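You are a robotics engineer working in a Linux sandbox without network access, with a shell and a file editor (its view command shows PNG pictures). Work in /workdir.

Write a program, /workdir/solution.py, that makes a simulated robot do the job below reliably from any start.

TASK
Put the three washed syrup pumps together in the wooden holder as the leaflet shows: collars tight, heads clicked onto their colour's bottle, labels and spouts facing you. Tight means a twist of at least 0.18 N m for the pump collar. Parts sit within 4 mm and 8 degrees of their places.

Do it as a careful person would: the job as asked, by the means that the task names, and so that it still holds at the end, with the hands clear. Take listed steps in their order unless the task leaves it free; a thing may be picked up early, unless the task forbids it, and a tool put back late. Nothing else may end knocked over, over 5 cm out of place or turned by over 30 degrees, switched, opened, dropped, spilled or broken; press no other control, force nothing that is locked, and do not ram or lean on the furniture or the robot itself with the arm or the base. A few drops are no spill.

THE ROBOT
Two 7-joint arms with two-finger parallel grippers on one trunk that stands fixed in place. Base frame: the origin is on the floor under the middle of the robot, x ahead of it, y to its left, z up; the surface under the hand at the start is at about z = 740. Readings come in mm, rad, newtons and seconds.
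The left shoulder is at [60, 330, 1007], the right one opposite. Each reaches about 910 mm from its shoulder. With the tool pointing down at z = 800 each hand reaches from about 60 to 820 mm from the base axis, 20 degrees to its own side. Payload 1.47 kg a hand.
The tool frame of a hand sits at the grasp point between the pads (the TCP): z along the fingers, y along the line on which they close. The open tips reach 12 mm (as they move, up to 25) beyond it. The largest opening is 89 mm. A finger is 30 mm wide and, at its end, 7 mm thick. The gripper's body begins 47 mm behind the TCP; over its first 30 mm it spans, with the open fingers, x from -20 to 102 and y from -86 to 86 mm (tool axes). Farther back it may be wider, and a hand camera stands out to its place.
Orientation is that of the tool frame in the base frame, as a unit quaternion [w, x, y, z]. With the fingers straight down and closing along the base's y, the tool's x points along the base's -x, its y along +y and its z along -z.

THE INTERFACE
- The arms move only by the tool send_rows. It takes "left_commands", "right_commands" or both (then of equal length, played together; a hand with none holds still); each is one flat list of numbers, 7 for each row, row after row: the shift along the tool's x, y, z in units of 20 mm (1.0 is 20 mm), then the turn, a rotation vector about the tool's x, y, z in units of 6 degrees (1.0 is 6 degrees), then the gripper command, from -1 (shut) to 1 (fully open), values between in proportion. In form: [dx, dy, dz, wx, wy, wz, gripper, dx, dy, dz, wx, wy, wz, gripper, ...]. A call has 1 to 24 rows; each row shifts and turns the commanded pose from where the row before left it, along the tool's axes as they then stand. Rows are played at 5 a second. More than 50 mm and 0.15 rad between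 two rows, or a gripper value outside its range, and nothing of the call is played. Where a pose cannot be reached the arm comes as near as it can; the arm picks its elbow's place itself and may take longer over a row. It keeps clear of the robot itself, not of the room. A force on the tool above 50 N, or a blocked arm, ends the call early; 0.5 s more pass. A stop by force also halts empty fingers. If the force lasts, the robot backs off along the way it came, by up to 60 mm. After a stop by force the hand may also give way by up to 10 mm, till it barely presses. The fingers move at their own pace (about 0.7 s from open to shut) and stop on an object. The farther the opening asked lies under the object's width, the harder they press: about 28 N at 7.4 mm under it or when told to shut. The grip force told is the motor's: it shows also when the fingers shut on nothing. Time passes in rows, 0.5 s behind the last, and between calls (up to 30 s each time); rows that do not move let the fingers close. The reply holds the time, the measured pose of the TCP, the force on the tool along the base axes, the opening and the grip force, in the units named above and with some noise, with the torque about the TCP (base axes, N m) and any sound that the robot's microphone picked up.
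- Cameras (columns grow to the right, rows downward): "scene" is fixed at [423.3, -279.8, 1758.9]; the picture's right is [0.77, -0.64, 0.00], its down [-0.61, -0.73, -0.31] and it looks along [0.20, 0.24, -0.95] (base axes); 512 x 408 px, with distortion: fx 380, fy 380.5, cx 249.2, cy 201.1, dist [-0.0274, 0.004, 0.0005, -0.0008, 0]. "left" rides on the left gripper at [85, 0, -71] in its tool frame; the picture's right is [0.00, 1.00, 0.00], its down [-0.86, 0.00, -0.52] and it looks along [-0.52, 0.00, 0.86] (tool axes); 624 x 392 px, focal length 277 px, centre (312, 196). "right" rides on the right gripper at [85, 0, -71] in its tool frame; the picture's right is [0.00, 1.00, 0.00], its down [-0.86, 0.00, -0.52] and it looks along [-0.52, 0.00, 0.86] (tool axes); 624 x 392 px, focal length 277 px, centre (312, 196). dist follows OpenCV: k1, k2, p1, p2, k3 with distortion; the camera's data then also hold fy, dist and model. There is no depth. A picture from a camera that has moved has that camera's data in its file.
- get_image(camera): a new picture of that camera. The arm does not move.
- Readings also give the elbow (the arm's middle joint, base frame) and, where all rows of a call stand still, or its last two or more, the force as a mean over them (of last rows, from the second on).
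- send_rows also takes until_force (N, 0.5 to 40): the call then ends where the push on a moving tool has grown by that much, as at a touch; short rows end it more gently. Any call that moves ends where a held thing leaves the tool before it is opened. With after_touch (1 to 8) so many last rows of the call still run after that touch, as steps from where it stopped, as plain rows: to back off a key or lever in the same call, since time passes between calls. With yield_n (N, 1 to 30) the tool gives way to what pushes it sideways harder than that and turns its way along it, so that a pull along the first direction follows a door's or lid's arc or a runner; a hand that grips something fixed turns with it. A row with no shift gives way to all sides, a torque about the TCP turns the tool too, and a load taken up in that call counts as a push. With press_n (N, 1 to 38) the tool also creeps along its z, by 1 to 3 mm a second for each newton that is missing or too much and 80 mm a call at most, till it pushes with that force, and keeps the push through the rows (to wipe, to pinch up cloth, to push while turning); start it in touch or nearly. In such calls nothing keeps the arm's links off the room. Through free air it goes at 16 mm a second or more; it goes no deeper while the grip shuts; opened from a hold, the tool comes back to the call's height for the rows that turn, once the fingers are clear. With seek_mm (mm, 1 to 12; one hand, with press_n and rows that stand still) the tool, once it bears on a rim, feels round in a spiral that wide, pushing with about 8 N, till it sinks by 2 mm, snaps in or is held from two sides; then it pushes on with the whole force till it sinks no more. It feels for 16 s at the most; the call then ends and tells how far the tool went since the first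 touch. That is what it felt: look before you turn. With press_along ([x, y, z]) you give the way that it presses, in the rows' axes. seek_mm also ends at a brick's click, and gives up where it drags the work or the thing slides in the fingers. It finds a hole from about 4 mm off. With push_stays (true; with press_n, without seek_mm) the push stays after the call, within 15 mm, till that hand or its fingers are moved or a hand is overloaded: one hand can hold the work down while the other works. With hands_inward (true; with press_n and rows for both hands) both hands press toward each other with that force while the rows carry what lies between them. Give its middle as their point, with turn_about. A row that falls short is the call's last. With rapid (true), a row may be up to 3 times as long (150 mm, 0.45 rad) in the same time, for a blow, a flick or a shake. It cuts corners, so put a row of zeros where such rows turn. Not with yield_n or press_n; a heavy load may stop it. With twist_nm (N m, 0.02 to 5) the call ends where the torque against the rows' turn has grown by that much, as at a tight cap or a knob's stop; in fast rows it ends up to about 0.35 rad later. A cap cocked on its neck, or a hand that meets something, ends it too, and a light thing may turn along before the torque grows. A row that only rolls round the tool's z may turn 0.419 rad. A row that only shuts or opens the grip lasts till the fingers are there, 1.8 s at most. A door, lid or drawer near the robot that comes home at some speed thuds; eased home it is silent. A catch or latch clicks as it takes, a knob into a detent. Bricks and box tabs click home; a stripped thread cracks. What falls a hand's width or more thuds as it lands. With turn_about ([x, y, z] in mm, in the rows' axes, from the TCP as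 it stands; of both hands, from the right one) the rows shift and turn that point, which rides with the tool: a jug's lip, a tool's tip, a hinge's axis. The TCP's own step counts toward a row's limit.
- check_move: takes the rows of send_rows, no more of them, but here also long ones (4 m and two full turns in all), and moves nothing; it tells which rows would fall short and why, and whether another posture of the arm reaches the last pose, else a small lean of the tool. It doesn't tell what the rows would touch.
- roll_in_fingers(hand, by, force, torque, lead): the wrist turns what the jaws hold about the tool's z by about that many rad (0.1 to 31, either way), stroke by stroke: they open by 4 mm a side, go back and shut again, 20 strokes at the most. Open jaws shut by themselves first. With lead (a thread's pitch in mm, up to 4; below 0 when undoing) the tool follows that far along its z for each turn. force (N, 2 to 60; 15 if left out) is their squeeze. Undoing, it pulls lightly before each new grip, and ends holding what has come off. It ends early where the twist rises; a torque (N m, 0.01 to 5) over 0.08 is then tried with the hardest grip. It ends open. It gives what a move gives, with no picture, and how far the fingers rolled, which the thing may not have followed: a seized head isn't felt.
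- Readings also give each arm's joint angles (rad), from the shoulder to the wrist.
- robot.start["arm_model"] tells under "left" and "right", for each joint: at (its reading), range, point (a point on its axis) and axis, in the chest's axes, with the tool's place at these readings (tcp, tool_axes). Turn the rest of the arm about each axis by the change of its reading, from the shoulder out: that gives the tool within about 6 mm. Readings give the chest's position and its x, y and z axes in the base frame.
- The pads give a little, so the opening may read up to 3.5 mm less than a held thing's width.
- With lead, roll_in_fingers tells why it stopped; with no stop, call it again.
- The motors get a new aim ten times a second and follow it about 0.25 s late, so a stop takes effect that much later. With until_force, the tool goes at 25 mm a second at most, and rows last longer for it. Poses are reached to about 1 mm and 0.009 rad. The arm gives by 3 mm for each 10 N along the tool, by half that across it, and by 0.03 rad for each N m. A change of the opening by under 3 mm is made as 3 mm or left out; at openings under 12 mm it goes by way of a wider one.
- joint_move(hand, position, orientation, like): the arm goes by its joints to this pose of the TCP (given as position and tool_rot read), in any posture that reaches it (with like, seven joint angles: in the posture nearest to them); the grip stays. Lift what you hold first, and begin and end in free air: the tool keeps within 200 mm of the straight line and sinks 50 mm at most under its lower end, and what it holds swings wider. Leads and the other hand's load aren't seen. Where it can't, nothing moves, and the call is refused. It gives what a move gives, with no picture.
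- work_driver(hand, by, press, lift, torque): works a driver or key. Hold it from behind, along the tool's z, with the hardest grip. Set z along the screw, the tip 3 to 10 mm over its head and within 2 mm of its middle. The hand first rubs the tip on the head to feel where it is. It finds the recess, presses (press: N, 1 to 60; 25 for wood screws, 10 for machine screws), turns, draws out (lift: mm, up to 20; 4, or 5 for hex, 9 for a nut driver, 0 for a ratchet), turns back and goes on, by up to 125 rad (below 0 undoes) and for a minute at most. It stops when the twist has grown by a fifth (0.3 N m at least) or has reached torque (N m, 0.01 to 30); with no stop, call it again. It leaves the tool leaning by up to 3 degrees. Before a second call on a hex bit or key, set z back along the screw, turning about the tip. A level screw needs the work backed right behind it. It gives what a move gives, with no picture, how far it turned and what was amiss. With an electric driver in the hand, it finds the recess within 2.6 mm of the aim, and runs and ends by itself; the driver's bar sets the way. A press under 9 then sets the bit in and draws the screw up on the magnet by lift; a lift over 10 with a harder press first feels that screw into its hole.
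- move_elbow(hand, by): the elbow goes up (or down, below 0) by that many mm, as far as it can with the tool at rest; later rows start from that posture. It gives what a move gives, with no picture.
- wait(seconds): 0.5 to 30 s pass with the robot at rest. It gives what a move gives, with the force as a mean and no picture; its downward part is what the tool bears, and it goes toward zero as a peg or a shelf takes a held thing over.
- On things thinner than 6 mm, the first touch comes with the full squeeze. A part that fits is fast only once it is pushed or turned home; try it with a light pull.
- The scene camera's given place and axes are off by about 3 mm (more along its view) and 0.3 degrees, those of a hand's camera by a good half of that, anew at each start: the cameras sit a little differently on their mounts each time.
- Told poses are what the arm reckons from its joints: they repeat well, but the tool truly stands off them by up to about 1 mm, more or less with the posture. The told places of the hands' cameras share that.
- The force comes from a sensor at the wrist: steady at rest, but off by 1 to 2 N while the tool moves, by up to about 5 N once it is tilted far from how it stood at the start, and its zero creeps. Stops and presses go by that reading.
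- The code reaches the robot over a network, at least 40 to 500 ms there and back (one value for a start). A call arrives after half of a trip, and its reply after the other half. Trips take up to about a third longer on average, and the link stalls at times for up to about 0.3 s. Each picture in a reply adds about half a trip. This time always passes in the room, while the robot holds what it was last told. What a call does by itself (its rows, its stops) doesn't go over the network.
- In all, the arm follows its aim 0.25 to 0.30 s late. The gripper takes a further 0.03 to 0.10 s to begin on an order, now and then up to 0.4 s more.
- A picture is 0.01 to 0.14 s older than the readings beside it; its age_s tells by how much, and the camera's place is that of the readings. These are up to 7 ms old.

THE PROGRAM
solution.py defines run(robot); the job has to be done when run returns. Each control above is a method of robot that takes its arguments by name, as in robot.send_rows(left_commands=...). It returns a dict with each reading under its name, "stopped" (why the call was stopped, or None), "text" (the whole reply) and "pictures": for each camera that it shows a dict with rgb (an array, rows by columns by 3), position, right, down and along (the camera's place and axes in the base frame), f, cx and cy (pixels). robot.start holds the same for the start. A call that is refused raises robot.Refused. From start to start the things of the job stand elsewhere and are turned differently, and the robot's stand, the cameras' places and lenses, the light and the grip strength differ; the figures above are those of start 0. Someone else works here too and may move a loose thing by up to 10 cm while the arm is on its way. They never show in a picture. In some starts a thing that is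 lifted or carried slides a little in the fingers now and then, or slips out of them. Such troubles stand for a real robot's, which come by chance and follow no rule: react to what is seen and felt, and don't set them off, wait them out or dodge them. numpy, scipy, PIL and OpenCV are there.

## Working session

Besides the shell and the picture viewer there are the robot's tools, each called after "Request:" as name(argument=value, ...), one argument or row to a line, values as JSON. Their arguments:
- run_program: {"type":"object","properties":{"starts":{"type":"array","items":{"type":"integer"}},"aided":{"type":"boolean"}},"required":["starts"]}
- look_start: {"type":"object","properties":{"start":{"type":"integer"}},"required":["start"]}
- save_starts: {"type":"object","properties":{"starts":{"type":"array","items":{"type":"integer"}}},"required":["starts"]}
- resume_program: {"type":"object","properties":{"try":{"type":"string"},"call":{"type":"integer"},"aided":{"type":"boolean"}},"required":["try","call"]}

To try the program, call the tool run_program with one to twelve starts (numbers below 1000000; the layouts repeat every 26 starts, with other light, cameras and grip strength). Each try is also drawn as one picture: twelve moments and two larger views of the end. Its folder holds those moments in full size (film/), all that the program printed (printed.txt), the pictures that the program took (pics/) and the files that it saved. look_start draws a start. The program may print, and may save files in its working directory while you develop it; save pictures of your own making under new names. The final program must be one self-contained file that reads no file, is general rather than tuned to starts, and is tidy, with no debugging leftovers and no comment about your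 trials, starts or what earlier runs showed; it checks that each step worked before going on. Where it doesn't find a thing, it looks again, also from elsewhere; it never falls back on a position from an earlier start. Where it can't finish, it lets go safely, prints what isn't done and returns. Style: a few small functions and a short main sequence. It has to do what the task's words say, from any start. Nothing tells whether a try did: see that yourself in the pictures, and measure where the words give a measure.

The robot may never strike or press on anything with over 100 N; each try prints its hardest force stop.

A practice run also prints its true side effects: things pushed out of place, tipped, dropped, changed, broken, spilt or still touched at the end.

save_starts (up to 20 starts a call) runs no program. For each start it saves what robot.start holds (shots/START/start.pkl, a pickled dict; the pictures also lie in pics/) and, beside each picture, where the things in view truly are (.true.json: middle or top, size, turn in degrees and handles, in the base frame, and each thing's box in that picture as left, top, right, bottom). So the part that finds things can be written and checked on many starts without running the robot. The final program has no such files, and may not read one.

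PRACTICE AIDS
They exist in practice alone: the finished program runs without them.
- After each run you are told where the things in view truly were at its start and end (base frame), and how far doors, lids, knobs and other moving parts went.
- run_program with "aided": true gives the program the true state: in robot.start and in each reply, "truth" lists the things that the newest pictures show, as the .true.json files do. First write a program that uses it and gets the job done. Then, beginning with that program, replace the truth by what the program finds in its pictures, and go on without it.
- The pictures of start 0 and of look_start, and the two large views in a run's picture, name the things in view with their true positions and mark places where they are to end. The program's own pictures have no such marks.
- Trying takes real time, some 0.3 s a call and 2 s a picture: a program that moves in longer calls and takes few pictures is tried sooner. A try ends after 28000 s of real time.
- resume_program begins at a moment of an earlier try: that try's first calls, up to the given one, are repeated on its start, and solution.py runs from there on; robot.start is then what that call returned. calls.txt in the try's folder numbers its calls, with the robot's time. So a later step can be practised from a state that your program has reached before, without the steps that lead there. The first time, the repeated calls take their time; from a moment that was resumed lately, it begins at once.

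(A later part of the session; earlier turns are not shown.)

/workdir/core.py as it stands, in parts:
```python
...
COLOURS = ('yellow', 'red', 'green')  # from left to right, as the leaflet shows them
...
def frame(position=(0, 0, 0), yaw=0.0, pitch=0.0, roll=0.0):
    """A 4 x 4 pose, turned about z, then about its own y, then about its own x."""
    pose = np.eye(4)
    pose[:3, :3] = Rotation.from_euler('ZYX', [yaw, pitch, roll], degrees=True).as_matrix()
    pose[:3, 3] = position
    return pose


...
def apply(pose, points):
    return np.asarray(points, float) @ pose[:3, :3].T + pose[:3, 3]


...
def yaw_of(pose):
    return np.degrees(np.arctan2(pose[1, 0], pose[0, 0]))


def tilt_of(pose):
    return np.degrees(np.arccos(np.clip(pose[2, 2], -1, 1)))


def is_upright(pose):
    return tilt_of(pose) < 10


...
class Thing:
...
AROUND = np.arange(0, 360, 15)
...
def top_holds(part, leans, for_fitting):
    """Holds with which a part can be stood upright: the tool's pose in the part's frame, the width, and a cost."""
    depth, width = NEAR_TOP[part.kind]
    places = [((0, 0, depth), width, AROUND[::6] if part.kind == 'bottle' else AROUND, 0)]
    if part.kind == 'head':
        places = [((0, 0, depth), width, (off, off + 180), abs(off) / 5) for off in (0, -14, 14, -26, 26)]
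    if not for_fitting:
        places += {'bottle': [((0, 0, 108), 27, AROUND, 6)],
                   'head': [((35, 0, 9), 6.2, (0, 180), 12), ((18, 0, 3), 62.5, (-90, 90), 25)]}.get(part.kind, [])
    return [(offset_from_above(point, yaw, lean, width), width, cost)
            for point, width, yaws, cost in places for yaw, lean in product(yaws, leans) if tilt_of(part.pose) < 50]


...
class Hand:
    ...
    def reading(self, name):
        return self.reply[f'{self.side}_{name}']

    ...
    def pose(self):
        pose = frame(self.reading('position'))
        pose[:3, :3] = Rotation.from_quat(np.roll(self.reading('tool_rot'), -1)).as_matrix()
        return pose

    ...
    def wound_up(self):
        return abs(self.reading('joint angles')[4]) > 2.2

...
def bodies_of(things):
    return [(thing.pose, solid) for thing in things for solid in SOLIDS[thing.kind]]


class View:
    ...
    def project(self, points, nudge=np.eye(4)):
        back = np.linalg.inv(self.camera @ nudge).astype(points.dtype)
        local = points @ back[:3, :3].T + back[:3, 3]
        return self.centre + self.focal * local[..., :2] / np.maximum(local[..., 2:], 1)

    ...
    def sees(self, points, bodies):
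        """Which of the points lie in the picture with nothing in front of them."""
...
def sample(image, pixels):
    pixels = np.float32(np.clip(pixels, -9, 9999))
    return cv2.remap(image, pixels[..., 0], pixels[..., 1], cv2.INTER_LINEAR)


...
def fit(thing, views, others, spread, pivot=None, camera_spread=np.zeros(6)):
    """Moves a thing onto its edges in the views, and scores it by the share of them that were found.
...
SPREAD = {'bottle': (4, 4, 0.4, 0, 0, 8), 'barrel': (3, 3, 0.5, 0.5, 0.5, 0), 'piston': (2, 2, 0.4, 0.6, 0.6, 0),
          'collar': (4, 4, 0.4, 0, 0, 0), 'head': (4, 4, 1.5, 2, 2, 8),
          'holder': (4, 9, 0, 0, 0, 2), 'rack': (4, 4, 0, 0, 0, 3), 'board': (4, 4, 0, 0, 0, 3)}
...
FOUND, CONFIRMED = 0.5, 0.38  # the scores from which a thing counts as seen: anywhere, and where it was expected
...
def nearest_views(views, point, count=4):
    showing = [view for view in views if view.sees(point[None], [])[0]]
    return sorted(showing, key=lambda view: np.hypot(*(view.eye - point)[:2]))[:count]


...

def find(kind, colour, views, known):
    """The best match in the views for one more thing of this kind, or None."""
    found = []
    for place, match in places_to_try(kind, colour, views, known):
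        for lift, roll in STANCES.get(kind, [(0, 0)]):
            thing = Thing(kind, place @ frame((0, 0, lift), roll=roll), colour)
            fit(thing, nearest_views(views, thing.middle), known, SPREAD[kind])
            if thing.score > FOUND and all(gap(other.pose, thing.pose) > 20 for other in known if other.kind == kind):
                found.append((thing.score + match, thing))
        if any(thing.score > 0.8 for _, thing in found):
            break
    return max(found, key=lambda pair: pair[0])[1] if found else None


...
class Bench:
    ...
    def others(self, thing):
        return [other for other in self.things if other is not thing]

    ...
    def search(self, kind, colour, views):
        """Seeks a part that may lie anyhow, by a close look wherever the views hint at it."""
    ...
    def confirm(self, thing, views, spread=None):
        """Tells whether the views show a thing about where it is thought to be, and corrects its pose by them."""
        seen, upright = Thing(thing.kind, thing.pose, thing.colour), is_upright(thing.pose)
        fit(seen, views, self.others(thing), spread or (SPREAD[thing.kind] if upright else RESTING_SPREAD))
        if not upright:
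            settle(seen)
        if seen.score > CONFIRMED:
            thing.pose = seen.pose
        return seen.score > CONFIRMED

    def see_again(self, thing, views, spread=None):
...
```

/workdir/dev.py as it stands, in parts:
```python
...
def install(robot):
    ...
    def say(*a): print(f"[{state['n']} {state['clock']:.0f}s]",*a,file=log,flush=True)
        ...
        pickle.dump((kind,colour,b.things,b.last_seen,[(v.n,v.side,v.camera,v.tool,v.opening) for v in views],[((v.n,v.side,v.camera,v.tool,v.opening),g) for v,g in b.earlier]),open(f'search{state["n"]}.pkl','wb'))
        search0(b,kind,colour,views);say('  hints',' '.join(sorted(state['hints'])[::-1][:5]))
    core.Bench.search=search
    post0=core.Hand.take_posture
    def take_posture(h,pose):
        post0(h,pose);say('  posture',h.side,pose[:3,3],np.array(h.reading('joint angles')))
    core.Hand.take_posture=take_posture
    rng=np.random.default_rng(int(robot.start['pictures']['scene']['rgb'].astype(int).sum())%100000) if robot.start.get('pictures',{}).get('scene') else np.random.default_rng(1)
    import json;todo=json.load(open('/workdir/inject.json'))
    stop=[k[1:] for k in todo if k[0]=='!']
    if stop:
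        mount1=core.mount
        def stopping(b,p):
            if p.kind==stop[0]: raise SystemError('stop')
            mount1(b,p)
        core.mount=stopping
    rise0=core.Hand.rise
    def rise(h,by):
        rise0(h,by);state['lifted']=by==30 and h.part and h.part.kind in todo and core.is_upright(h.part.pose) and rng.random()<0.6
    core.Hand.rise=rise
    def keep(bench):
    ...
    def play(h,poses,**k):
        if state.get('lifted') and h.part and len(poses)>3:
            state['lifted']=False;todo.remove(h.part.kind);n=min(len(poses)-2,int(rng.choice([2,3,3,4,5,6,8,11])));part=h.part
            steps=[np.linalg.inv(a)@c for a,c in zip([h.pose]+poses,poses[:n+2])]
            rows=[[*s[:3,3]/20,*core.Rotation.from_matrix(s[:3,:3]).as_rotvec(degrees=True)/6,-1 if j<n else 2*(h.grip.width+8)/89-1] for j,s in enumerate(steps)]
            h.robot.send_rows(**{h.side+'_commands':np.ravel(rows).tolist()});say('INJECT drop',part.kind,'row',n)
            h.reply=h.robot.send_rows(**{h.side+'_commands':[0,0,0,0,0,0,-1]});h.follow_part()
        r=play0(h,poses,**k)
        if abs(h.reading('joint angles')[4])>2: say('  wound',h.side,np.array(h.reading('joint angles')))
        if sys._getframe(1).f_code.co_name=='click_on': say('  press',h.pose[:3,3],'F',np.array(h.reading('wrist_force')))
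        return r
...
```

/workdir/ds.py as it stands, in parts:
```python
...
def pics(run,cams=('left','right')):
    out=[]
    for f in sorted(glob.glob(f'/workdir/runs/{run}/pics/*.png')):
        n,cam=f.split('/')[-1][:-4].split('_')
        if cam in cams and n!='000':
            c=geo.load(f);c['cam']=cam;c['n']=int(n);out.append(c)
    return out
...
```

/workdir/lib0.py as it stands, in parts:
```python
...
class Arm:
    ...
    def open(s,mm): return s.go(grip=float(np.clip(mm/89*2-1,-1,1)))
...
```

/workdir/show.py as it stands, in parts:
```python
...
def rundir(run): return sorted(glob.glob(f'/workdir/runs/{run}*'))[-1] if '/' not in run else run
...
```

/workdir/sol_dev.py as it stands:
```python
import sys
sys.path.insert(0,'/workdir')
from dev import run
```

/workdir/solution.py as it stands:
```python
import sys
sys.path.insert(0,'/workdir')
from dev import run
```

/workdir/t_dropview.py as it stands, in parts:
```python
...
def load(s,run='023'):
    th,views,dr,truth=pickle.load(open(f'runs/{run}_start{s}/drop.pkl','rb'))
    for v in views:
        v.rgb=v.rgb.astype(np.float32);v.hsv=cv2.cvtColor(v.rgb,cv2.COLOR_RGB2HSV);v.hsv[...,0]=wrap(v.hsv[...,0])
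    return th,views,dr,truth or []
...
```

```bash
cd /workdir && python - <<'E'
import pickle,glob,re,numpy as np
s=pickle.load(open('shots/0/start.pkl','rb'))['arm_model']
for side in ('left','right'): print(side,[np.round(j['range'],2).tolist() for j in (s[side]['joints'] if isinstance(s[side],dict) else s[side])])
for f in sorted(glob.glob('runs/0[23][2356]*/log.txt')):
    L=open(f).read().split('\n');last=None
    for i,l in enumerate(L):
        if 'out of reach' in l and not any('out of reach' in x for x in L[i-2:i]):
            prev=[x for x in L[:i] if re.search(r's\] (take|set_down|insert|hand_over|survey|search|inspect|straighten)',x)][-1]
            post=[x for x in L[i:i+8] if 'posture' in x]
            print(f[5:17],re.sub(r'\s+',' ',prev.split('] ',1)[1])[:70],'|',re.search(r'(left|right) hand',l)[1],re.search(r'\(row \d+: ([^(;]*)',l)[1],'|',re.sub(r'\s+',' ',post[0].split('posture')[1])[:70] if post else '')
E
```

```text
Traceback (most recent call last):
  File "<stdin>", line 3, in <module>
KeyError: 'joints'
```

```bash
cd /workdir && python - <<'E'
import pickle,glob,re,numpy as np
s=pickle.load(open('shots/0/start.pkl','rb'))['arm_model']
print({k:np.round(v,2).tolist() for k,v in s['left'].items() if k in('range','axis')}, np.round(s['right']['range'],2).tolist())
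for f in sorted(glob.glob('runs/0[23][2356]*/log.txt')):
    L=open(f).read().split('\n');last=None
    for i,l in enumerate(L):
        if 'out of reach' in l and not any('out of reach' in x for x in L[i-2:i]):
            prev=[x for x in L[:i] if re.search(r's\] (take|set_down|insert|hand_over|survey|search|inspect|straighten)',x)][-1]
            post=[x for x in L[i:i+8] if 'posture' in x];m=re.search(r'\(row \d+: ([^(;]*)',l)
            print(f[5:17],re.sub(r'\s+',' ',prev.split('] ',1)[1])[:60],'|',re.search(r'(left|right) hand',l)[1],m and m[1],'|',re.sub(r'\s+',' ',post[0].split('posture')[1])[:70] if post else '')
E
```

```text
{'range': [[-3.05, 3.05], [-2.02, 2.06], [-3.05, 3.05], [-0.05, 3.16], [-3.05, 3.05], [-1.66, 3.11], [-3.05, 3.05]], 'axis': [[0.0, 0.0, -1.0], [0.82, 0.58, 0.0], [0.24, -0.34, -0.91], [0.26, 0.92, -0.28], [-0.87, 0.35, 0.34], [0.37, 0.93, -0.0], [-0.0, 0.0, 1.0]]} [[-3.05, 3.05], [-2.02, 2.06], [-3.05, 3.05], [-0.05, 3.16], [-3.05, 3.05], [-1.66, 3.11], [-3.05, 3.05]]
022_start316 set_down left [455. -23.5 740. ] | left joint 5, 7 at its end  | 
022_start316 take head:green@[837.2 234. 739.8] grip(left,w26,o46,c16) | left the arm is stretched | 
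022_start316 survey | left the arm is stretched | 
022_start316 survey | left the arm is stretched | 
022_start316 survey | left the arm is stretched | 
025_start316 set_down left [455. -23.6 740. ] | left the arm can't take that pose from this posture | ; short by 3.0 mm and 0.017 rad)
025_start316 set_down left [455. -23.6 740. ] | left joint 5, 7 at its end  | 
025_start316 set_down left [455. -23.6 740. ] | left joint 5, 7 at its end  | 
025_start316 insert yellow | right joint 1 at its end  |  right [ 386.2 -98.5 1028.7] [ 0.1 -0.2 0.4 2.1 0.1 1.3 0.5]
025_start323 search barrel None | right the arm would meet the robot's body |  right [ 335.9 -619.6 1070.7] [-0.9 -0.3 0.1 2. 0. 1.4 1.3]
025_start323 search barrel None | right the arm would meet the robot's body |  right [ 431.1 -180.7 1099. ] [-1.5 -1.1 0.9 1.8 0.9 2. 1.8]
033_start409 set_down left [ 405. -124.7 740. ] | left joint 1 at its end  |  left [ 399.3 -114.8 1046.7] [ 0.5 0.3 0.5 1.4 -0.1 1.4 -0.4]
033_start411 set_down left [ 405. -199.1 740. ] | left joint 1 at its end  | 
033_start411 set_down left [ 405. -199.1 740. ] | left joint 1 at its end  |  left [ 398.4 -142.1 1030.5] [ 0.5 0.2 0.5 1.6 -0.1 1.1 0. ]
033_start415 take head:red@[538.3 109.2 740.4] grip(right,w26,o46,c14) | right joint 1 at its end  |  right [ 510.9 62.1 1039. ] [ 0.8 0.4 -0.1 1.3 0. 1.4 0.8]
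```

```bash
cd /workdir && python - <<'E'
def sub(p,a,b):
    s=open(p).read();assert a in s,(p,a);open(p,'w').write(s.replace(a,b,1))
sub('src/d_hand.py',"""        return abs(self.reading('joint angles')[4]) > 2.2""","""        return max(abs(self.reading('joint angles')[k]) for k in (0, 4)) > 2.2""")
sub('src/f_find.py','''def find(kind, colour, views, known):''','''def spout_shares(head, turns, views, others):
    """For each turn of a head about its axis, the share of its spout that would lie on its colour."""
    points = np.array([apply(head.pose @ frame(yaw=turn), [(x, 0, 18) for x in range(20, 46, 3)]) for turn in turns])
    shown, looks = 1, 2
    for view in views:
        seen = view.sees(points.reshape(-1, 3), bodies_of(others)).reshape(points.shape[:2])
        tone = cv2.morphologyEx(view.tone(head.colour), cv2.MORPH_CLOSE, np.ones((5, 5)))
        shown, looks = shown + np.sum(seen * sample(tone, view.project(points)), axis=1), looks + seen.sum(axis=1)
    return shown / looks


def find(kind, colour, views, known):''')
sub('src/f_find.py','''            fit(thing, nearest_views(views, thing.middle), known, SPREAD[kind])
''','''            near = nearest_views(views, thing.middle)
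            fit(thing, near, known, SPREAD[kind])
            if kind == 'head' and near:
                turns = np.arange(0, 360, 4)
                thing.pose = thing.pose @ frame(yaw=turns[np.argmax(spout_shares(thing, turns, near, known))])
                fit(thing, near, known, SPREAD[kind])
''')
sub('src/g_bench.py','''        if seen.score > CONFIRMED:
            thing.pose = seen.pose
        return seen.score > CONFIRMED
''','''        if seen.score < CONFIRMED or (thing.kind == 'head' and spout_shares(seen, [0], views, self.others(thing))[0] < 0.3):
            return False
        thing.pose = seen.pose
        return True
''')
sub('src/c_room.py',"""        places += {'bottle': [((0, 0, 108), 27, AROUND, 6)],
                   'head': [((35, 0, 9), 6.2, (0, 180), 12), ((18, 0, 3), 62.5, (-90, 90), 25)]}.get(part.kind, [])""",
"""        places += {'bottle': [((0, 0, 108), 27, AROUND, 6)], 'collar': [((0, 0, 15), width, AROUND[::2], 10)],
                   'head': [((0, 0, 13), width, (0, 180, -35, 35, 145, -145), 10), ((35, 0, 9), 6.2, (0, 180), 12),
                            ((18, 0, 3), 62.5, (-90, 90), 25)]}.get(part.kind, [])""")
# injection at any moment of a carry
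sub('dev.py',"todo=json.load(open('/workdir/inject.json'))","todo=json.load(open('/workdir/inject.json'))\n    if todo and isinstance(todo[0],list): todo=todo[rng.integers(len(todo))]")
sub('dev.py',"rise0(h,by);state['lifted']=by==30 and h.part and h.part.kind in todo and core.is_upright(h.part.pose) and rng.random()<0.6",
 "rise0(h,by)\n        if by==30: state['lifted']=h.part and h.part.kind in todo and rng.random()<0.7 and int(rng.integers(1,32))")
sub('dev.py',"""        if state.get('lifted') and h.part and len(poses)>3:
            state['lifted']=False;todo.remove(h.part.kind);n=min(len(poses)-2,int(rng.choice([2,3,3,4,5,6,8,11])));part=h.part""",
"""        if not any(x for x in (h.part,)) and k: state['lifted']=False
        if state.get('lifted') and h.part and not k and state['lifted']>=len(poses): state['lifted']-=len(poses)-1
        elif state.get('lifted') and h.part and not k and len(poses)>1 and h.part.kind in todo:
            n=min(len(poses)-1,state['lifted'],22);state['lifted']=False;todo.remove(h.part.kind);part=h.part""")
sub('dev.py',"say('INJECT drop',part.kind,'row',n)","say('INJECT drop',part.kind,(poses[n]@np.linalg.inv(h.grip.offset))[:3,3])")
sub('dev.py',"if abs(h.reading('joint angles')[4])>2: say","if h.wound_up: say")
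E
./build.sh; cat > t_tmp.py <<'E'
from show import *
import core
np.set_printoptions(precision=2,suppress=True)
out=[]
for d in sorted(glob.glob('/workdir/runs/033_*')):
    r=[]
    for l in open(d+'/log.txt'):
        if ' take head ' in l and 'fit#' in l:
            f,V,O=load(d,int(l.split('fit#')[1].split()[0]));t=Thing('head',f['after'],f['colour']);r.append(spout_shares(t,[0],V,O)[0])
    print(d[-3:],np.sort(r)[:5],flush=True)
d=rundir('033_start412');C=pics('033_start412');V=[view(c) for c in C[:12]];K=[Thing('holder',frame((550,-200,740))),Thing('board',frame((472,-8,740),80))]
for c in COLOURS: t=find('head',c,V,K);print(c,t.pose[:3,3],t.score,yaw_of(t.pose),tilt_of(t.pose))
E
export OMP_NUM_THREADS=1 OPENBLAS_NUM_THREADS=1; python t_tmp.py
```

```text
404 [0.91 0.91 0.91 0.91 0.91]
405 [0.91 0.91 0.91 0.91 0.91]
406 [0.91 0.91 0.91 0.91 0.91]
407 [0.89 0.91 0.91 0.91 0.91]
408 [0.91 0.91 0.91 0.91 0.91]
409 [0.91 0.91 0.91 0.91 0.91]
410 [0.09 0.67 0.91 0.91 0.91]
411 [0.91 0.91 0.91 0.91 0.91]
412 [0.05 0.09 0.09 0.09 0.83]
413 [0.09 0.91 0.91 0.91 0.91]
414 []
415 [0.91 0.91 0.91 0.91 0.91]
yellow [ 669.86 -260.21  762.85] 0.6949709655525337 125.3367380623611 179.71509700467837
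red [ 469.07 -184.98  739.85] 0.8743891287861368 127.52334274515057 1.4579641812353736
green [490.55  18.03 751.51] 0.789994608901247 155.73131449125606 0.8454567939502721
```

```bash
cd /workdir && echo '[["barrel","barrel","barrel","piston","piston","piston","!collar"],["collar","collar","collar","head","head","head"],["bottle","bottle","bottle","bottle","!barrel"]]' > inject.json && cp sol_dev.py solution.py
```

```text
(no output)
```

Request:
run_program(
  starts=[0,1,2,3,4,5,6,7,8,9,10,11],
)

```text
start 0: the program ran to its end; ended at 1297 s after 513 calls; force stops 0; side effects: none; picture: runs/034_start0/film.png
truly, at the start (base frame, mm): vanilla pump bottle middle [654.0, -138.0, 803.0], turned 105.0 degrees; pump barrel middle [668.0, -249.0, 816.0], turned -54.0 degrees; pump piston middle [438.0, -284.0, 776.0], turned -96.0 degrees; cherry pump bottle middle [629.0, 150.0, 803.0], turned -42.0 degrees; pump barrel middle [698.0, -290.0, 816.0], turned -54.0 degrees; pump piston middle [432.0, -334.0, 776.0], turned -96.0 degrees; mint pump bottle middle [689.0, 259.0, 803.0], turned -112.0 degrees; pump barrel middle [727.0, -330.0, 816.0], turned -54.0 degrees; pump piston middle [427.0, -384.0, 776.0], turned -96.0 degrees; pump collar middle [689.0, 44.0, 753.0], turned 91.0 degrees; yellow pump head middle [706.0, -42.0, 752.0], turned -115.0 degrees; pump collar middle [464.0, -106.0, 753.0], turned 165.0 degrees; red pump head middle [510.0, 346.0, 752.0], turned -153.0 degrees; pump collar middle [620.0, 302.0, 753.0], turned -83.0 degrees; green pump head middle [749.0, 104.0, 752.0], turned 159.0 degrees; peg board middle [530.0, 180.0, 756.0], turned -90.0 degrees
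truly, at the end (base frame, mm): vanilla pump bottle middle [550.0, -10.0, 807.0], turned -90.0 degrees; pump barrel middle [668.0, -249.0, 816.0], turned -54.0 degrees; pump piston middle [438.0, -284.0, 776.0], turned -96.0 degrees; cherry pump bottle middle [550.0, -100.0, 807.0], turned -89.0 degrees; pump barrel middle [698.0, -290.0, 816.0], turned -54.0 degrees; pump piston middle [432.0, -334.0, 776.0], turned -96.0 degrees; mint pump bottle middle [551.0, -190.0, 807.0], turned -90.0 degrees; pump barrel middle [727.0, -330.0, 816.0], turned -54.0 degrees; pump piston middle [427.0, -384.0, 776.0], turned -96.0 degrees; pump collar middle [689.0, 44.0, 753.0], turned 91.0 degrees; yellow pump head middle [706.0, -42.0, 752.0], turned -115.0 degrees; pump collar middle [464.0, -106.0, 753.0], turned 165.0 degrees; red pump head middle [488.0, 344.0, 750.0], turned -83.0 degrees; pump collar middle [640.0, 320.0, 753.0], turned -97.0 degrees; green pump head middle [749.0, 104.0, 752.0], turned 159.0 degrees; piston holder middle [432.0, -334.0, 752.0], turned -96.0 degrees
Setback: the bottle slipped out of the fingers.
Setback: the bottle slipped out of the fingers.
Setback: the bottle slipped out of the fingers.
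Setback: the bottle slipped out of the fingers.

start 1: the program ran to its end; ended at 729 s after 339 calls; force stops 0; side effects: none; picture: runs/034_start1/film.png
truly, at the start (base frame, mm): vanilla pump bottle middle [641.0, 156.0, 803.0], turned -133.0 degrees; pump barrel middle [667.0, -193.0, 816.0], turned -53.0 degrees; pump piston middle [447.0, -319.0, 776.0], turned -126.0 degrees; cherry pump bottle middle [377.0, 112.0, 803.0], turned -131.0 degrees; pump barrel middle [698.0, -233.0, 816.0], turned -53.0 degrees; pump piston middle [418.0, -360.0, 776.0], turned -126.0 degrees; mint pump bottle middle [760.0, -57.0, 803.0], turned -153.0 degrees; pump barrel middle [728.0, -273.0, 816.0], turned -53.0 degrees; pump piston middle [389.0, -400.0, 776.0], turned -126.0 degrees; pump collar middle [427.0, -68.0, 753.0], turned 52.0 degrees; yellow pump head middle [801.0, 207.0, 752.0], turned 50.0 degrees; pump collar middle [656.0, 44.0, 753.0], turned -20.0 degrees; red pump head middle [755.0, 66.0, 752.0], turned -162.0 degrees; pump collar middle [512.0, 319.0, 753.0], turned 65.0 degrees; green pump head middle [736.0, 266.0, 752.0], turned 89.0 degrees; peg board middle [530.0, 130.0, 756.0], turned -90.0 degrees
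truly, at the end (base frame, mm): vanilla pump bottle middle [550.0, -60.0, 807.0], turned -91.0 degrees; pump barrel middle [667.0, -193.0, 816.0], turned -53.0 degrees; pump piston middle [447.0, -319.0, 776.0], turned -126.0 degrees; cherry pump bottle middle [550.0, -150.0, 807.0], turned -90.0 degrees; pump barrel middle [698.0, -233.0, 816.0], turned -53.0 degrees; pump piston middle [418.0, -360.0, 776.0], turned -126.0 degrees; mint pump bottle middle [550.0, -240.0, 807.0], turned -90.0 degrees; pump barrel middle [728.0, -273.0, 816.0], turned -53.0 degrees; pump piston middle [389.0, -400.0, 776.0], turned -126.0 degrees; pump collar middle [427.0, -68.0, 753.0], turned 52.0 degrees; yellow pump head middle [801.0, 207.0, 752.0], turned 50.0 degrees; pump collar middle [656.0, 44.0, 753.0], turned -20.0 degrees; red pump head middle [755.0, 66.0, 752.0], turned -162.0 degrees; pump collar middle [512.0, 319.0, 753.0], turned 65.0 degrees; green pump head middle [736.0, 266.0, 752.0], turned 89.0 degrees; piston holder middle [418.0, -360.0, 752.0], turned -126.0 degrees
Setback: the bottle slipped out of the fingers.
Setback: the bottle slipped out of the fingers.
Setback: the bottle slipped out of the fingers.

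start 2: the program ran to its end; ended at 292 s after 164 calls; force stops 0; side effects: none; picture: runs/034_start2/film.png
truly, at the start (base frame, mm): vanilla pump bottle middle [768.0, 217.0, 803.0], turned -137.0 degrees; pump barrel middle [661.0, -363.0, 816.0], turned -91.0 degrees; pump piston middle [535.0, -466.0, 776.0], turned -81.0 degrees; cherry pump bottle middle [813.0, 128.0, 803.0], turned -82.0 degrees; pump barrel middle [661.0, -413.0, 816.0], turned -91.0 degrees; pump piston middle [543.0, -516.0, 776.0], turned -81.0 degrees; mint pump bottle middle [669.0, -44.0, 803.0], turned -77.0 degrees; pump barrel middle [660.0, -463.0, 816.0], turned -91.0 degrees; pump piston middle [551.0, -565.0, 776.0], turned -81.0 degrees; pump collar middle [410.0, -176.0, 753.0], turned -153.0 degrees; yellow pump head middle [432.0, 72.0, 752.0], turned -28.0 degrees; pump collar middle [600.0, 94.0, 753.0], turned 12.0 degrees; red pump head middle [620.0, 231.0, 752.0], turned 133.0 degrees; pump collar middle [685.0, -214.0, 753.0], turned 78.0 degrees; green pump head middle [782.0, 17.0, 752.0], turned 15.0 degrees; peg board middle [530.0, 80.0, 756.0], turned -90.0 degrees
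truly, at the end (base frame, mm): vanilla pump bottle middle [550.0, -110.0, 807.0], turned -90.0 degrees; pump barrel middle [661.0, -363.0, 816.0], turned -91.0 degrees; pump piston middle [535.0, -466.0, 776.0], turned -81.0 degrees; cherry pump bottle middle [551.0, -199.0, 807.0], turned -90.0 degrees; pump barrel middle [661.0, -413.0, 816.0], turned -91.0 degrees; pump piston middle [543.0, -516.0, 776.0], turned -81.0 degrees; mint pump bottle middle [551.0, -290.0, 807.0], turned -90.0 degrees; pump barrel middle [660.0, -463.0, 816.0], turned -91.0 degrees; pump piston middle [551.0, -565.0, 776.0], turned -81.0 degrees; pump collar middle [410.0, -176.0, 753.0], turned -153.0 degrees; yellow pump head middle [432.0, 72.0, 752.0], turned -28.0 degrees; pump collar middle [600.0, 94.0, 753.0], turned 12.0 degrees; red pump head middle [620.0, 231.0, 752.0], turned 133.0 degrees; pump collar middle [685.0, -214.0, 753.0], turned 78.0 degrees; green pump head middle [782.0, 17.0, 752.0], turned 15.0 degrees; peg board middle [530.0, 80.0, 756.0], turned -90.0 degrees

start 3: the program ran to its end; ended at 2442 s after 997 calls; force stops 0; side effects: none; picture: runs/034_start3/film.png
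truly, at the start (base frame, mm): vanilla pump bottle middle [734.0, 2.0, 803.0], turned 152.0 degrees; pump barrel middle [705.0, -320.0, 816.0], turned -118.0 degrees; pump piston middle [455.0, -403.0, 776.0], turned -79.0 degrees; cherry pump bottle middle [638.0, 48.0, 803.0], turned -37.0 degrees; pump barrel middle [682.0, -364.0, 816.0], turned -118.0 degrees; pump piston middle [464.0, -453.0, 776.0], turned -79.0 degrees; mint pump bottle middle [581.0, 297.0, 803.0], turned -129.0 degrees; pump barrel middle [658.0, -408.0, 816.0], turned -118.0 degrees; pump piston middle [473.0, -502.0, 776.0], turned -79.0 degrees; pump collar middle [402.0, 106.0, 753.0], turned -60.0 degrees; yellow pump head middle [461.0, -87.0, 752.0], turned 48.0 degrees; pump collar middle [751.0, 248.0, 753.0], turned 87.0 degrees; red pump head middle [657.0, -83.0, 752.0], turned -100.0 degrees; pump collar middle [635.0, 192.0, 753.0], turned 162.0 degrees; green pump head middle [471.0, -189.0, 752.0], turned 103.0 degrees; drying stand middle [682.0, -364.0, 805.0], turned -118.0 degrees
truly, at the end (base frame, mm): vanilla pump bottle middle [550.0, -110.0, 807.0], turned -89.0 degrees; pump piston middle [551.0, -290.0, 881.0], turned -49.0 degrees; cherry pump bottle middle [550.0, -199.0, 807.0], turned -90.0 degrees; pump piston middle [549.0, -199.0, 881.0], turned -25.0 degrees; mint pump bottle middle [551.0, -290.0, 807.0], turned -90.0 degrees; pump piston middle [550.0, -110.0, 881.0], turned -19.0 degrees; pump collar middle [550.0, -110.0, 868.0], turned -91.0 degrees; yellow pump head middle [532.0, -110.0, 913.0], turned -89.0 degrees; pump collar middle [551.0, -290.0, 868.0], turned -173.0 degrees; red pump head middle [531.0, -200.0, 913.0], turned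 -89.0 degrees; pump collar middle [550.0, -199.0, 868.0], turned 94.0 degrees; green pump head middle [532.0, -290.0, 913.0], turned -89.0 degrees; piston holder middle [464.0, -453.0, 752.0], turned -79.0 degrees
Setback: the collar slipped out of the fingers.
Setback: the collar slipped out of the fingers.
Setback: the head slipped out of the fingers.
Setback: the head slipped out of the fingers.
Setback: the head slipped out of the fingers.

start 4: the program ran to its end; ended at 1117 s after 556 calls; force stops 0; side effects: sy collar is still touched; picture: runs/034_start4/film.png
truly, at the start (base frame, mm): vanilla pump bottle middle [464.0, 40.0, 803.0], turned 108.0 degrees; pump barrel middle [729.0, -170.0, 816.0], turned -70.0 degrees; pump piston middle [575.0, -267.0, 776.0], turned -117.0 degrees; cherry pump bottle middle [683.0, 274.0, 803.0], turned -70.0 degrees; pump barrel middle [746.0, -217.0, 816.0], turned -70.0 degrees; pump piston middle [552.0, -312.0, 776.0], turned -117.0 degrees; mint pump bottle middle [390.0, 129.0, 803.0], turned -48.0 degrees; pump barrel middle [764.0, -264.0, 816.0], turned -70.0 degrees; pump piston middle [529.0, -356.0, 776.0], turned -117.0 degrees; pump collar middle [698.0, -39.0, 753.0], turned 18.0 degrees; yellow pump head middle [515.0, -134.0, 752.0], turned 84.0 degrees; pump collar middle [782.0, -17.0, 753.0], turned 8.0 degrees; red pump head middle [530.0, 324.0, 752.0], turned 177.0 degrees; pump collar middle [760.0, 189.0, 753.0], turned -145.0 degrees; green pump head middle [853.0, 242.0, 752.0], turned 122.0 degrees; peg board middle [580.0, 230.0, 756.0], turned -90.0 degrees
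truly, at the end (base frame, mm): pump barrel middle [601.0, -141.0, 816.0], turned -69.0 degrees; cherry pump bottle middle [600.0, -50.0, 807.0], turned -88.0 degrees; pump piston middle [600.0, -50.0, 881.0], turned -105.0 degrees; mint pump bottle middle [600.0, -140.0, 807.0], turned -90.0 degrees; pump piston middle [601.0, -141.0, 881.0], turned -100.0 degrees; pump collar middle [600.0, -50.0, 868.0], turned -11.0 degrees; yellow pump head middle [515.0, -134.0, 752.0], turned 84.0 degrees; pump collar middle [674.0, -12.0, 1002.0], turned 17.0 degrees; green pump head middle [853.0, 242.0, 752.0], turned 122.0 degrees; leaflet middle [969.0, -50.0, 973.0], turned -90.0 degrees; drying stand middle [746.0, -217.0, 805.0], turned -70.0 degrees; peg board middle [580.0, 230.0, 756.0], turned -90.0 degrees; piston holder middle [551.0, -313.0, 752.0], turned -118.0 degrees
Setback: the bottle slipped out of the fingers.
Setback: the bottle slipped out of the fingers.
Setback: it found no way there; nothing moved.
Setback: it found no way there; nothing moved.
Setback: it found no way there; nothing moved.
Setback: it found no way there; nothing moved.
Setback: it found no way there; nothing moved.
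Setback: it found no way there; nothing moved.
Setback: it found no way there; nothing moved.
Setback: it found no way there; nothing moved.
Setback: it found no way there; nothing moved.
Setback: it found no way there; nothing moved.
Not done: the yellow pump lacks its head.
Not done: the red pump lacks its head.
Not done: the green pump lacks its collar, head.

start 5: the program ran to its end; ended at 3708 s after 1615 calls; force stops 0; side effects: sy head is still touched; picture: runs/034_start5/film.png
truly, at the start (base frame, mm): vanilla pump bottle middle [309.0, -141.0, 803.0], turned -23.0 degrees; pump barrel middle [739.0, -279.0, 816.0], turned -105.0 degrees; pump piston middle [600.0, -472.0, 776.0], turned -89.0 degrees; cherry pump bottle middle [792.0, 107.0, 803.0], turned 4.0 degrees; pump barrel middle [726.0, -328.0, 816.0], turned -105.0 degrees; pump piston middle [601.0, -522.0, 776.0], turned -89.0 degrees; mint pump bottle middle [653.0, -45.0, 803.0], turned -131.0 degrees; pump barrel middle [713.0, -376.0, 816.0], turned -105.0 degrees; pump piston middle [602.0, -572.0, 776.0], turned -89.0 degrees; pump collar middle [720.0, 83.0, 753.0], turned 99.0 degrees; yellow pump head middle [440.0, -126.0, 752.0], turned 154.0 degrees; pump collar middle [717.0, -195.0, 753.0], turned -74.0 degrees; red pump head middle [793.0, 212.0, 752.0], turned 136.0 degrees; pump collar middle [545.0, 213.0, 753.0], turned 39.0 degrees; green pump head middle [629.0, 221.0, 752.0], turned 171.0 degrees; peg board middle [530.0, 80.0, 756.0], turned -90.0 degrees
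truly, at the end (base frame, mm): vanilla pump bottle middle [550.0, -110.0, 807.0], turned -89.0 degrees; cherry pump bottle middle [551.0, -199.0, 807.0], turned -90.0 degrees; mint pump bottle middle [551.0, -290.0, 807.0], turned -90.0 degrees; pump piston middle [549.0, -110.0, 881.0], turned -18.0 degrees; pump collar middle [551.0, -199.0, 868.0], turned 77.0 degrees; yellow pump head middle [140.0, 114.0, 752.0], turned -142.0 degrees; pump collar middle [551.0, -290.0, 868.0], turned 152.0 degrees; red pump head middle [533.0, -199.0, 913.0], turned -90.0 degrees; pump collar middle [550.0, -110.0, 868.0], turned 31.0 degrees; green pump head middle [533.0, -290.0, 914.0], turned -90.0 degrees; piston holder middle [601.0, -522.0, 752.0], turned -89.0 degrees
Setback: the collar slipped out of the fingers.
Setback: the collar slipped out of the fingers.
Setback: the collar slipped out of the fingers.
Setback: the head slipped out of the fingers.
Setback: the head slipped out of the fingers.
Setback: the head slipped out of the fingers.
Setback: a head is not to be seen.
Setback: a head is not to be seen.
Setback: a head is not to be seen.
Setback: a head is not to be seen.
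Setback: a head is not to be seen.
Setback: a head is not to be seen.
Setback: a head is not to be seen.
Not done: the yellow pump lacks its head.

start 6: the program ran to its end; ended at 630 s after 343 calls; force stops 0; side effects: none; picture: runs/034_start6/film.png
truly, at the start (base frame, mm): vanilla pump bottle middle [454.0, -14.0, 803.0], turned 93.0 degrees; pump barrel middle [719.0, -117.0, 816.0], turned -53.0 degrees; pump piston middle [487.0, -225.0, 776.0], turned -91.0 degrees; cherry pump bottle middle [730.0, 139.0, 803.0], turned -44.0 degrees; pump barrel middle [750.0, -157.0, 816.0], turned -53.0 degrees; pump piston middle [486.0, -275.0, 776.0], turned -91.0 degrees; mint pump bottle middle [601.0, 381.0, 803.0], turned -101.0 degrees; pump barrel middle [780.0, -197.0, 816.0], turned -53.0 degrees; pump piston middle [486.0, -325.0, 776.0], turned -91.0 degrees; pump collar middle [814.0, 156.0, 753.0], turned 140.0 degrees; yellow pump head middle [483.0, 158.0, 752.0], turned 18.0 degrees; pump collar middle [711.0, 51.0, 753.0], turned 175.0 degrees; red pump head middle [740.0, 339.0, 752.0], turned 101.0 degrees; pump collar middle [805.0, 42.0, 753.0], turned -25.0 degrees; green pump head middle [765.0, 270.0, 752.0], turned -12.0 degrees; piston holder middle [486.0, -275.0, 752.0], turned -91.0 degrees
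truly, at the end (base frame, mm): vanilla pump bottle middle [600.0, 40.0, 807.0], turned -89.0 degrees; pump barrel middle [600.0, 40.0, 816.0], turned 8.0 degrees; pump piston middle [600.0, -142.0, 881.0], turned -80.0 degrees; cherry pump bottle middle [600.0, -50.0, 807.0], turned -90.0 degrees; pump barrel middle [600.0, -141.0, 816.0], turned -59.0 degrees; pump piston middle [601.0, -50.0, 881.0], turned -99.0 degrees; mint pump bottle middle [601.0, -140.0, 807.0], turned -90.0 degrees; pump barrel middle [600.0, -50.0, 816.0], turned 27.0 degrees; pump piston middle [600.0, 40.0, 881.0], turned -54.0 degrees; pump collar middle [814.0, 156.0, 753.0], turned 140.0 degrees; yellow pump head middle [483.0, 158.0, 752.0], turned 18.0 degrees; pump collar middle [711.0, 51.0, 753.0], turned 175.0 degrees; red pump head middle [740.0, 339.0, 752.0], turned 101.0 degrees; pump collar middle [805.0, 42.0, 753.0], turned -25.0 degrees; green pump head middle [765.0, 270.0, 752.0], turned -12.0 degrees; drying stand middle [750.0, -157.0, 805.0], turned -53.0 degrees
Setback: the barrel slipped out of the fingers.

start 7: the program ran to its end; ended at 1614 s after 777 calls; force stops 0; side effects: none; picture: runs/034_start7/film.png
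truly, at the start (base frame, mm): vanilla pump bottle middle [794.0, 278.0, 803.0], turned -60.0 degrees; pump barrel middle [692.0, -184.0, 816.0], turned -72.0 degrees; pump piston middle [562.0, -342.0, 776.0], turned -102.0 degrees; cherry pump bottle middle [576.0, 333.0, 803.0], turned 8.0 degrees; pump barrel middle [708.0, -231.0, 816.0], turned -72.0 degrees; pump piston middle [551.0, -391.0, 776.0], turned -102.0 degrees; mint pump bottle middle [436.0, 62.0, 803.0], turned -162.0 degrees; pump barrel middle [723.0, -279.0, 816.0], turned -72.0 degrees; pump piston middle [541.0, -440.0, 776.0], turned -102.0 degrees; pump collar middle [612.0, 226.0, 753.0], turned -166.0 degrees; yellow pump head middle [461.0, 274.0, 752.0], turned -125.0 degrees; pump collar middle [753.0, -100.0, 753.0], turned 168.0 degrees; red pump head middle [436.0, 163.0, 752.0], turned -157.0 degrees; pump collar middle [617.0, -70.0, 753.0], turned 73.0 degrees; green pump head middle [685.0, 103.0, 752.0], turned 113.0 degrees; peg board middle [513.0, 186.0, 756.0], turned -93.0 degrees
truly, at the end (base frame, mm): vanilla pump bottle middle [549.0, -10.0, 807.0], turned -90.0 degrees; pump barrel middle [550.0, -190.0, 816.0], turned -71.0 degrees; pump piston middle [549.0, -100.0, 881.0], turned -101.0 degrees; cherry pump bottle middle [550.0, -100.0, 807.0], turned -89.0 degrees; pump barrel middle [550.0, -100.0, 816.0], turned -11.0 degrees; pump piston middle [550.0, -191.0, 881.0], turned -80.0 degrees; mint pump bottle middle [551.0, -190.0, 807.0], turned -90.0 degrees; pump piston middle [549.0, -10.0, 881.0], turned -163.0 degrees; pump collar middle [809.0, -20.0, 758.0], turned -18.0 degrees; yellow pump head middle [461.0, 274.0, 752.0], turned -125.0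 degrees; pump collar middle [549.0, -10.0, 877.0], turned 3.0 degrees; red pump head middle [436.0, 163.0, 752.0], turned -157.0 degrees; pump collar middle [617.0, -70.0, 753.0], turned 73.0 degrees; green pump head middle [696.0, 98.0, 752.0], turned 126.0 degrees; piston holder middle [551.0, -391.0, 752.0], turned -102.0 degrees
Setback: the left hand fell short by 12 mm.
Setback: the collar slipped out of the fingers.
Setback: the bottle slipped out of the fingers.
Setback: the collar slipped out of the fingers.
Setback: the collar slipped out of the fingers.
Setback: the barrel is not where it was.
Setback: the collar slipped out of the fingers.
Setback: the barrel is not where it was.
Setback: the barrel is not where it was.
Setback: the barrel is not where it was.
Not done: the yellow pump lacks its collar, head.
Not done: the red pump lacks its collar, head.
Not done: the green pump lacks its collar, head.

start 8: the program ran to its end; ended at 872 s after 412 calls; force stops 0; side effects: none; picture: runs/034_start8/film.png
truly, at the start (base frame, mm): vanilla pump bottle middle [775.0, 11.0, 803.0], turned 180.0 degrees; pump barrel middle [699.0, -157.0, 816.0], turned -88.0 degrees; pump piston middle [437.0, -234.0, 776.0], turned -69.0 degrees; cherry pump bottle middle [625.0, 401.0, 803.0], turned 34.0 degrees; pump barrel middle [700.0, -207.0, 816.0], turned -88.0 degrees; pump piston middle [455.0, -281.0, 776.0], turned -69.0 degrees; mint pump bottle middle [653.0, 91.0, 803.0], turned -166.0 degrees; pump barrel middle [702.0, -257.0, 816.0], turned -88.0 degrees; pump piston middle [473.0, -327.0, 776.0], turned -69.0 degrees; pump collar middle [618.0, -116.0, 753.0], turned 110.0 degrees; yellow pump head middle [679.0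, 2.0, 752.0], turned -169.0 degrees; pump collar middle [654.0, 186.0, 753.0], turned 139.0 degrees; red pump head middle [648.0, 325.0, 752.0], turned 107.0 degrees; pump collar middle [663.0, 267.0, 753.0], turned -177.0 degrees; green pump head middle [782.0, 137.0, 752.0], turned 179.0 degrees; peg board middle [530.0, 230.0, 756.0], turned -90.0 degrees
truly, at the end (base frame, mm): vanilla pump bottle middle [550.0, 41.0, 807.0], turned -90.0 degrees; pump barrel middle [699.0, -157.0, 816.0], turned -88.0 degrees; pump piston middle [437.0, -234.0, 776.0], turned -69.0 degrees; cherry pump bottle middle [550.0, -49.0, 807.0], turned -90.0 degrees; pump barrel middle [700.0, -207.0, 816.0], turned -88.0 degrees; pump piston middle [455.0, -281.0, 776.0], turned -69.0 degrees; mint pump bottle middle [550.0, -140.0, 807.0], turned -90.0 degrees; pump barrel middle [702.0, -257.0, 816.0], turned -88.0 degrees; pump piston middle [473.0, -327.0, 776.0], turned -69.0 degrees; pump collar middle [404.0, -74.0, 753.0], turned -120.0 degrees; yellow pump head middle [679.0, 2.0, 752.0], turned -169.0 degrees; pump collar middle [654.0, 186.0, 753.0], turned 139.0 degrees; red pump head middle [648.0, 325.0, 752.0], turned 107.0 degrees; pump collar middle [663.0, 267.0, 753.0], turned -177.0 degrees; green pump head middle [782.0, 137.0, 752.0], turned 179.0 degrees; piston holder middle [455.0, -281.0, 752.0], turned -69.0 degrees
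Setback: the bottle slipped out of the fingers.
Setback: the bottle slipped out of the fingers.

start 9: the program ran to its end; ended at 516 s after 292 calls; force stops 0; side effects: none; picture: runs/034_start9/film.png
truly, at the start (base frame, mm): vanilla pump bottle middle [676.0, -169.0, 803.0], turned 16.0 degrees; pump barrel middle [694.0, -271.0, 816.0], turned -69.0 degrees; pump piston middle [472.0, -351.0, 776.0], turned -81.0 degrees; cherry pump bottle middle [700.0, -57.0, 803.0], turned 30.0 degrees; pump barrel middle [712.0, -317.0, 816.0], turned -69.0 degrees; pump piston middle [479.0, -401.0, 776.0], turned -81.0 degrees; mint pump bottle middle [658.0, 223.0, 803.0], turned 107.0 degrees; pump barrel middle [730.0, -364.0, 816.0], turned -69.0 degrees; pump piston middle [487.0, -450.0, 776.0], turned -81.0 degrees; pump collar middle [850.0, 185.0, 753.0], turned 102.0 degrees; yellow pump head middle [475.0, -149.0, 752.0], turned -54.0 degrees; pump collar middle [622.0, -47.0, 753.0], turned 63.0 degrees; red pump head middle [416.0, 21.0, 754.0], turned 85.0 degrees; pump collar middle [451.0, 272.0, 753.0], turned -111.0 degrees; green pump head middle [444.0, -53.0, 752.0], turned 123.0 degrees; peg board middle [458.0, 103.0, 756.0], turned -113.0 degrees
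truly, at the end (base frame, mm): vanilla pump bottle middle [550.0, -59.0, 807.0], turned -90.0 degrees; pump barrel middle [551.0, -59.0, 816.0], turned 15.0 degrees; pump piston middle [550.0, -240.0, 881.0], turned -60.0 degrees; cherry pump bottle middle [550.0, -149.0, 807.0], turned -91.0 degrees; pump barrel middle [550.0, -149.0, 816.0], turned -1.0 degrees; pump piston middle [550.0, -149.0, 881.0], turned -20.0 degrees; mint pump bottle middle [551.0, -239.0, 807.0], turned -90.0 degrees; pump barrel middle [551.0, -240.0, 816.0], turned -50.0 degrees; pump piston middle [551.0, -59.0, 881.0], turned -20.0 degrees; pump collar middle [850.0, 185.0, 753.0], turned 102.0 degrees; yellow pump head middle [475.0, -149.0, 752.0], turned -54.0 degrees; pump collar middle [622.0, -47.0, 753.0], turned 63.0 degrees; red pump head middle [416.0, 21.0, 754.0], turned 85.0 degrees; pump collar middle [451.0, 272.0, 753.0], turned -111.0 degrees; green pump head middle [444.0, -53.0, 752.0], turned 123.0 degrees; piston holder middle [479.0, -401.0, 752.0], turned -81.0 degrees

start 10: the program ran to its end; ended at 978 s after 441 calls; force stops 0; side effects: none; picture: runs/034_start10/film.png
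truly, at the start (base frame, mm): vanilla pump bottle middle [453.0, -66.0, 803.0], turned 89.0 degrees; pump barrel middle [782.0, -316.0, 816.0], turned -108.0 degrees; pump piston middle [505.0, -435.0, 776.0], turned -57.0 degrees; cherry pump bottle middle [812.0, -164.0, 803.0], turned 126.0 degrees; pump barrel middle [766.0, -364.0, 816.0], turned -108.0 degrees; pump piston middle [532.0, -477.0, 776.0], turned -57.0 degrees; mint pump bottle middle [509.0, -163.0, 803.0], turned 172.0 degrees; pump barrel middle [750.0, -411.0, 816.0], turned -108.0 degrees; pump piston middle [560.0, -519.0, 776.0], turned -57.0 degrees; pump collar middle [763.0, 183.0, 753.0], turned -110.0 degrees; yellow pump head middle [670.0, -43.0, 752.0], turned 80.0 degrees; pump collar middle [769.0, -46.0, 753.0], turned -36.0 degrees; red pump head middle [536.0, -67.0, 752.0], turned 17.0 degrees; pump collar middle [442.0, 207.0, 753.0], turned 125.0 degrees; green pump head middle [709.0, -147.0, 752.0], turned 11.0 degrees; peg board middle [580.0, 80.0, 756.0], turned -90.0 degrees
truly, at the end (base frame, mm): vanilla pump bottle middle [599.0, -110.0, 807.0], turned -90.0 degrees; pump barrel middle [600.0, -110.0, 816.0], turned -127.0 degrees; pump piston middle [362.0, 98.0, 746.0], turned 89.0 degrees; cherry pump bottle middle [600.0, -199.0, 807.0], turned -90.0 degrees; pump barrel middle [600.0, -200.0, 816.0], turned -150.0 degrees; pump piston middle [532.0, -477.0, 776.0], turned -57.0 degrees; mint pump bottle middle [600.0, -290.0, 807.0], turned -90.0 degrees; pump barrel middle [600.0, -290.0, 816.0], turned -104.0 degrees; pump piston middle [560.0, -519.0, 776.0], turned -57.0 degrees; pump collar middle [763.0, 183.0, 753.0], turned -110.0 degrees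; yellow pump head middle [670.0, -43.0, 752.0], turned 80.0 degrees; pump collar middle [769.0, -46.0, 753.0], turned -36.0 degrees; red pump head middle [536.0, -67.0, 752.0], turned 17.0 degrees; pump collar middle [442.0, 207.0, 753.0], turned 125.0 degrees; green pump head middle [709.0, -147.0, 752.0], turned 11.0 degrees; piston holder middle [532.0, -477.0, 752.0], turned -57.0 degrees
Setback: the piston slipped out of the fingers.
Setback: the piston slipped out of the fingers.
Setback: the piston slipped out of the fingers.
Setback: it found no way there; nothing moved.
Setback: it found no way there; nothing moved.
Setback: it found no way there; nothing moved.
Setback: it found no way there; nothing moved.
Setback: it found no way there; nothing moved.
Not done: the yellow pump lacks its piston, collar, head.
Not done: the red pump lacks its piston, collar, head.
Not done: the green pump lacks its piston, collar, head.

start 11: the program ran to its end; ended at 779 s after 375 calls; force stops 0; side effects: none; picture: runs/034_start11/film.png
truly, at the start (base frame, mm): vanilla pump bottle middle [729.0, -222.0, 803.0], turned 98.0 degrees; pump barrel middle [726.0, -312.0, 816.0], turned -83.0 degrees; pump piston middle [581.0, -466.0, 776.0], turned -118.0 degrees; cherry pump bottle middle [664.0, -66.0, 803.0], turned 122.0 degrees; pump barrel middle [732.0, -361.0, 816.0], turned -83.0 degrees; pump piston middle [558.0, -510.0, 776.0], turned -118.0 degrees; mint pump bottle middle [815.0, -141.0, 803.0], turned 133.0 degrees; pump barrel middle [738.0, -411.0, 816.0], turned -83.0 degrees; pump piston middle [534.0, -554.0, 776.0], turned -118.0 degrees; pump collar middle [721.0, 38.0, 753.0], turned -106.0 degrees; yellow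 pump head middle [476.0, -180.0, 752.0], turned 2.0 degrees; pump collar middle [690.0, 128.0, 753.0], turned 107.0 degrees; red pump head middle [523.0, -55.0, 764.0], turned 21.0 degrees; pump collar middle [831.0, 54.0, 753.0], turned -16.0 degrees; green pump head middle [719.0, -158.0, 752.0], turned 81.0 degrees; peg board middle [485.0, -3.0, 756.0], turned -69.0 degrees
truly, at the end (base frame, mm): vanilla pump bottle middle [600.0, -160.0, 807.0], turned -89.0 degrees; pump barrel middle [600.0, -341.0, 816.0], turned -80.0 degrees; pump piston middle [601.0, -161.0, 881.0], turned -120.0 degrees; cherry pump bottle middle [600.0, -249.0, 807.0], turned -90.0 degrees; pump barrel middle [601.0, -249.0, 816.0], turned -20.0 degrees; pump piston middle [601.0, -250.0, 881.0], turned -120.0 degrees; mint pump bottle middle [601.0, -341.0, 807.0], turned -90.0 degrees; pump barrel middle [601.0, -160.0, 816.0], turned 87.0 degrees; pump piston middle [600.0, -342.0, 881.0], turned -100.0 degrees; pump collar middle [721.0, 38.0, 753.0], turned -106.0 degrees; yellow pump head middle [461.0, -139.0, 752.0], turned -76.0 degrees; pump collar middle [690.0, 128.0, 753.0], turned 107.0 degrees; red pump head middle [523.0, -55.0, 764.0], turned 21.0 degrees; pump collar middle [831.0, 54.0, 753.0], turned -16.0 degrees; green pump head middle [719.0, -158.0, 752.0], turned 81.0 degrees; drying stand middle [732.0, -361.0, 805.0], turned -83.0 degrees
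Setback: the barrel slipped out of the fingers.
```

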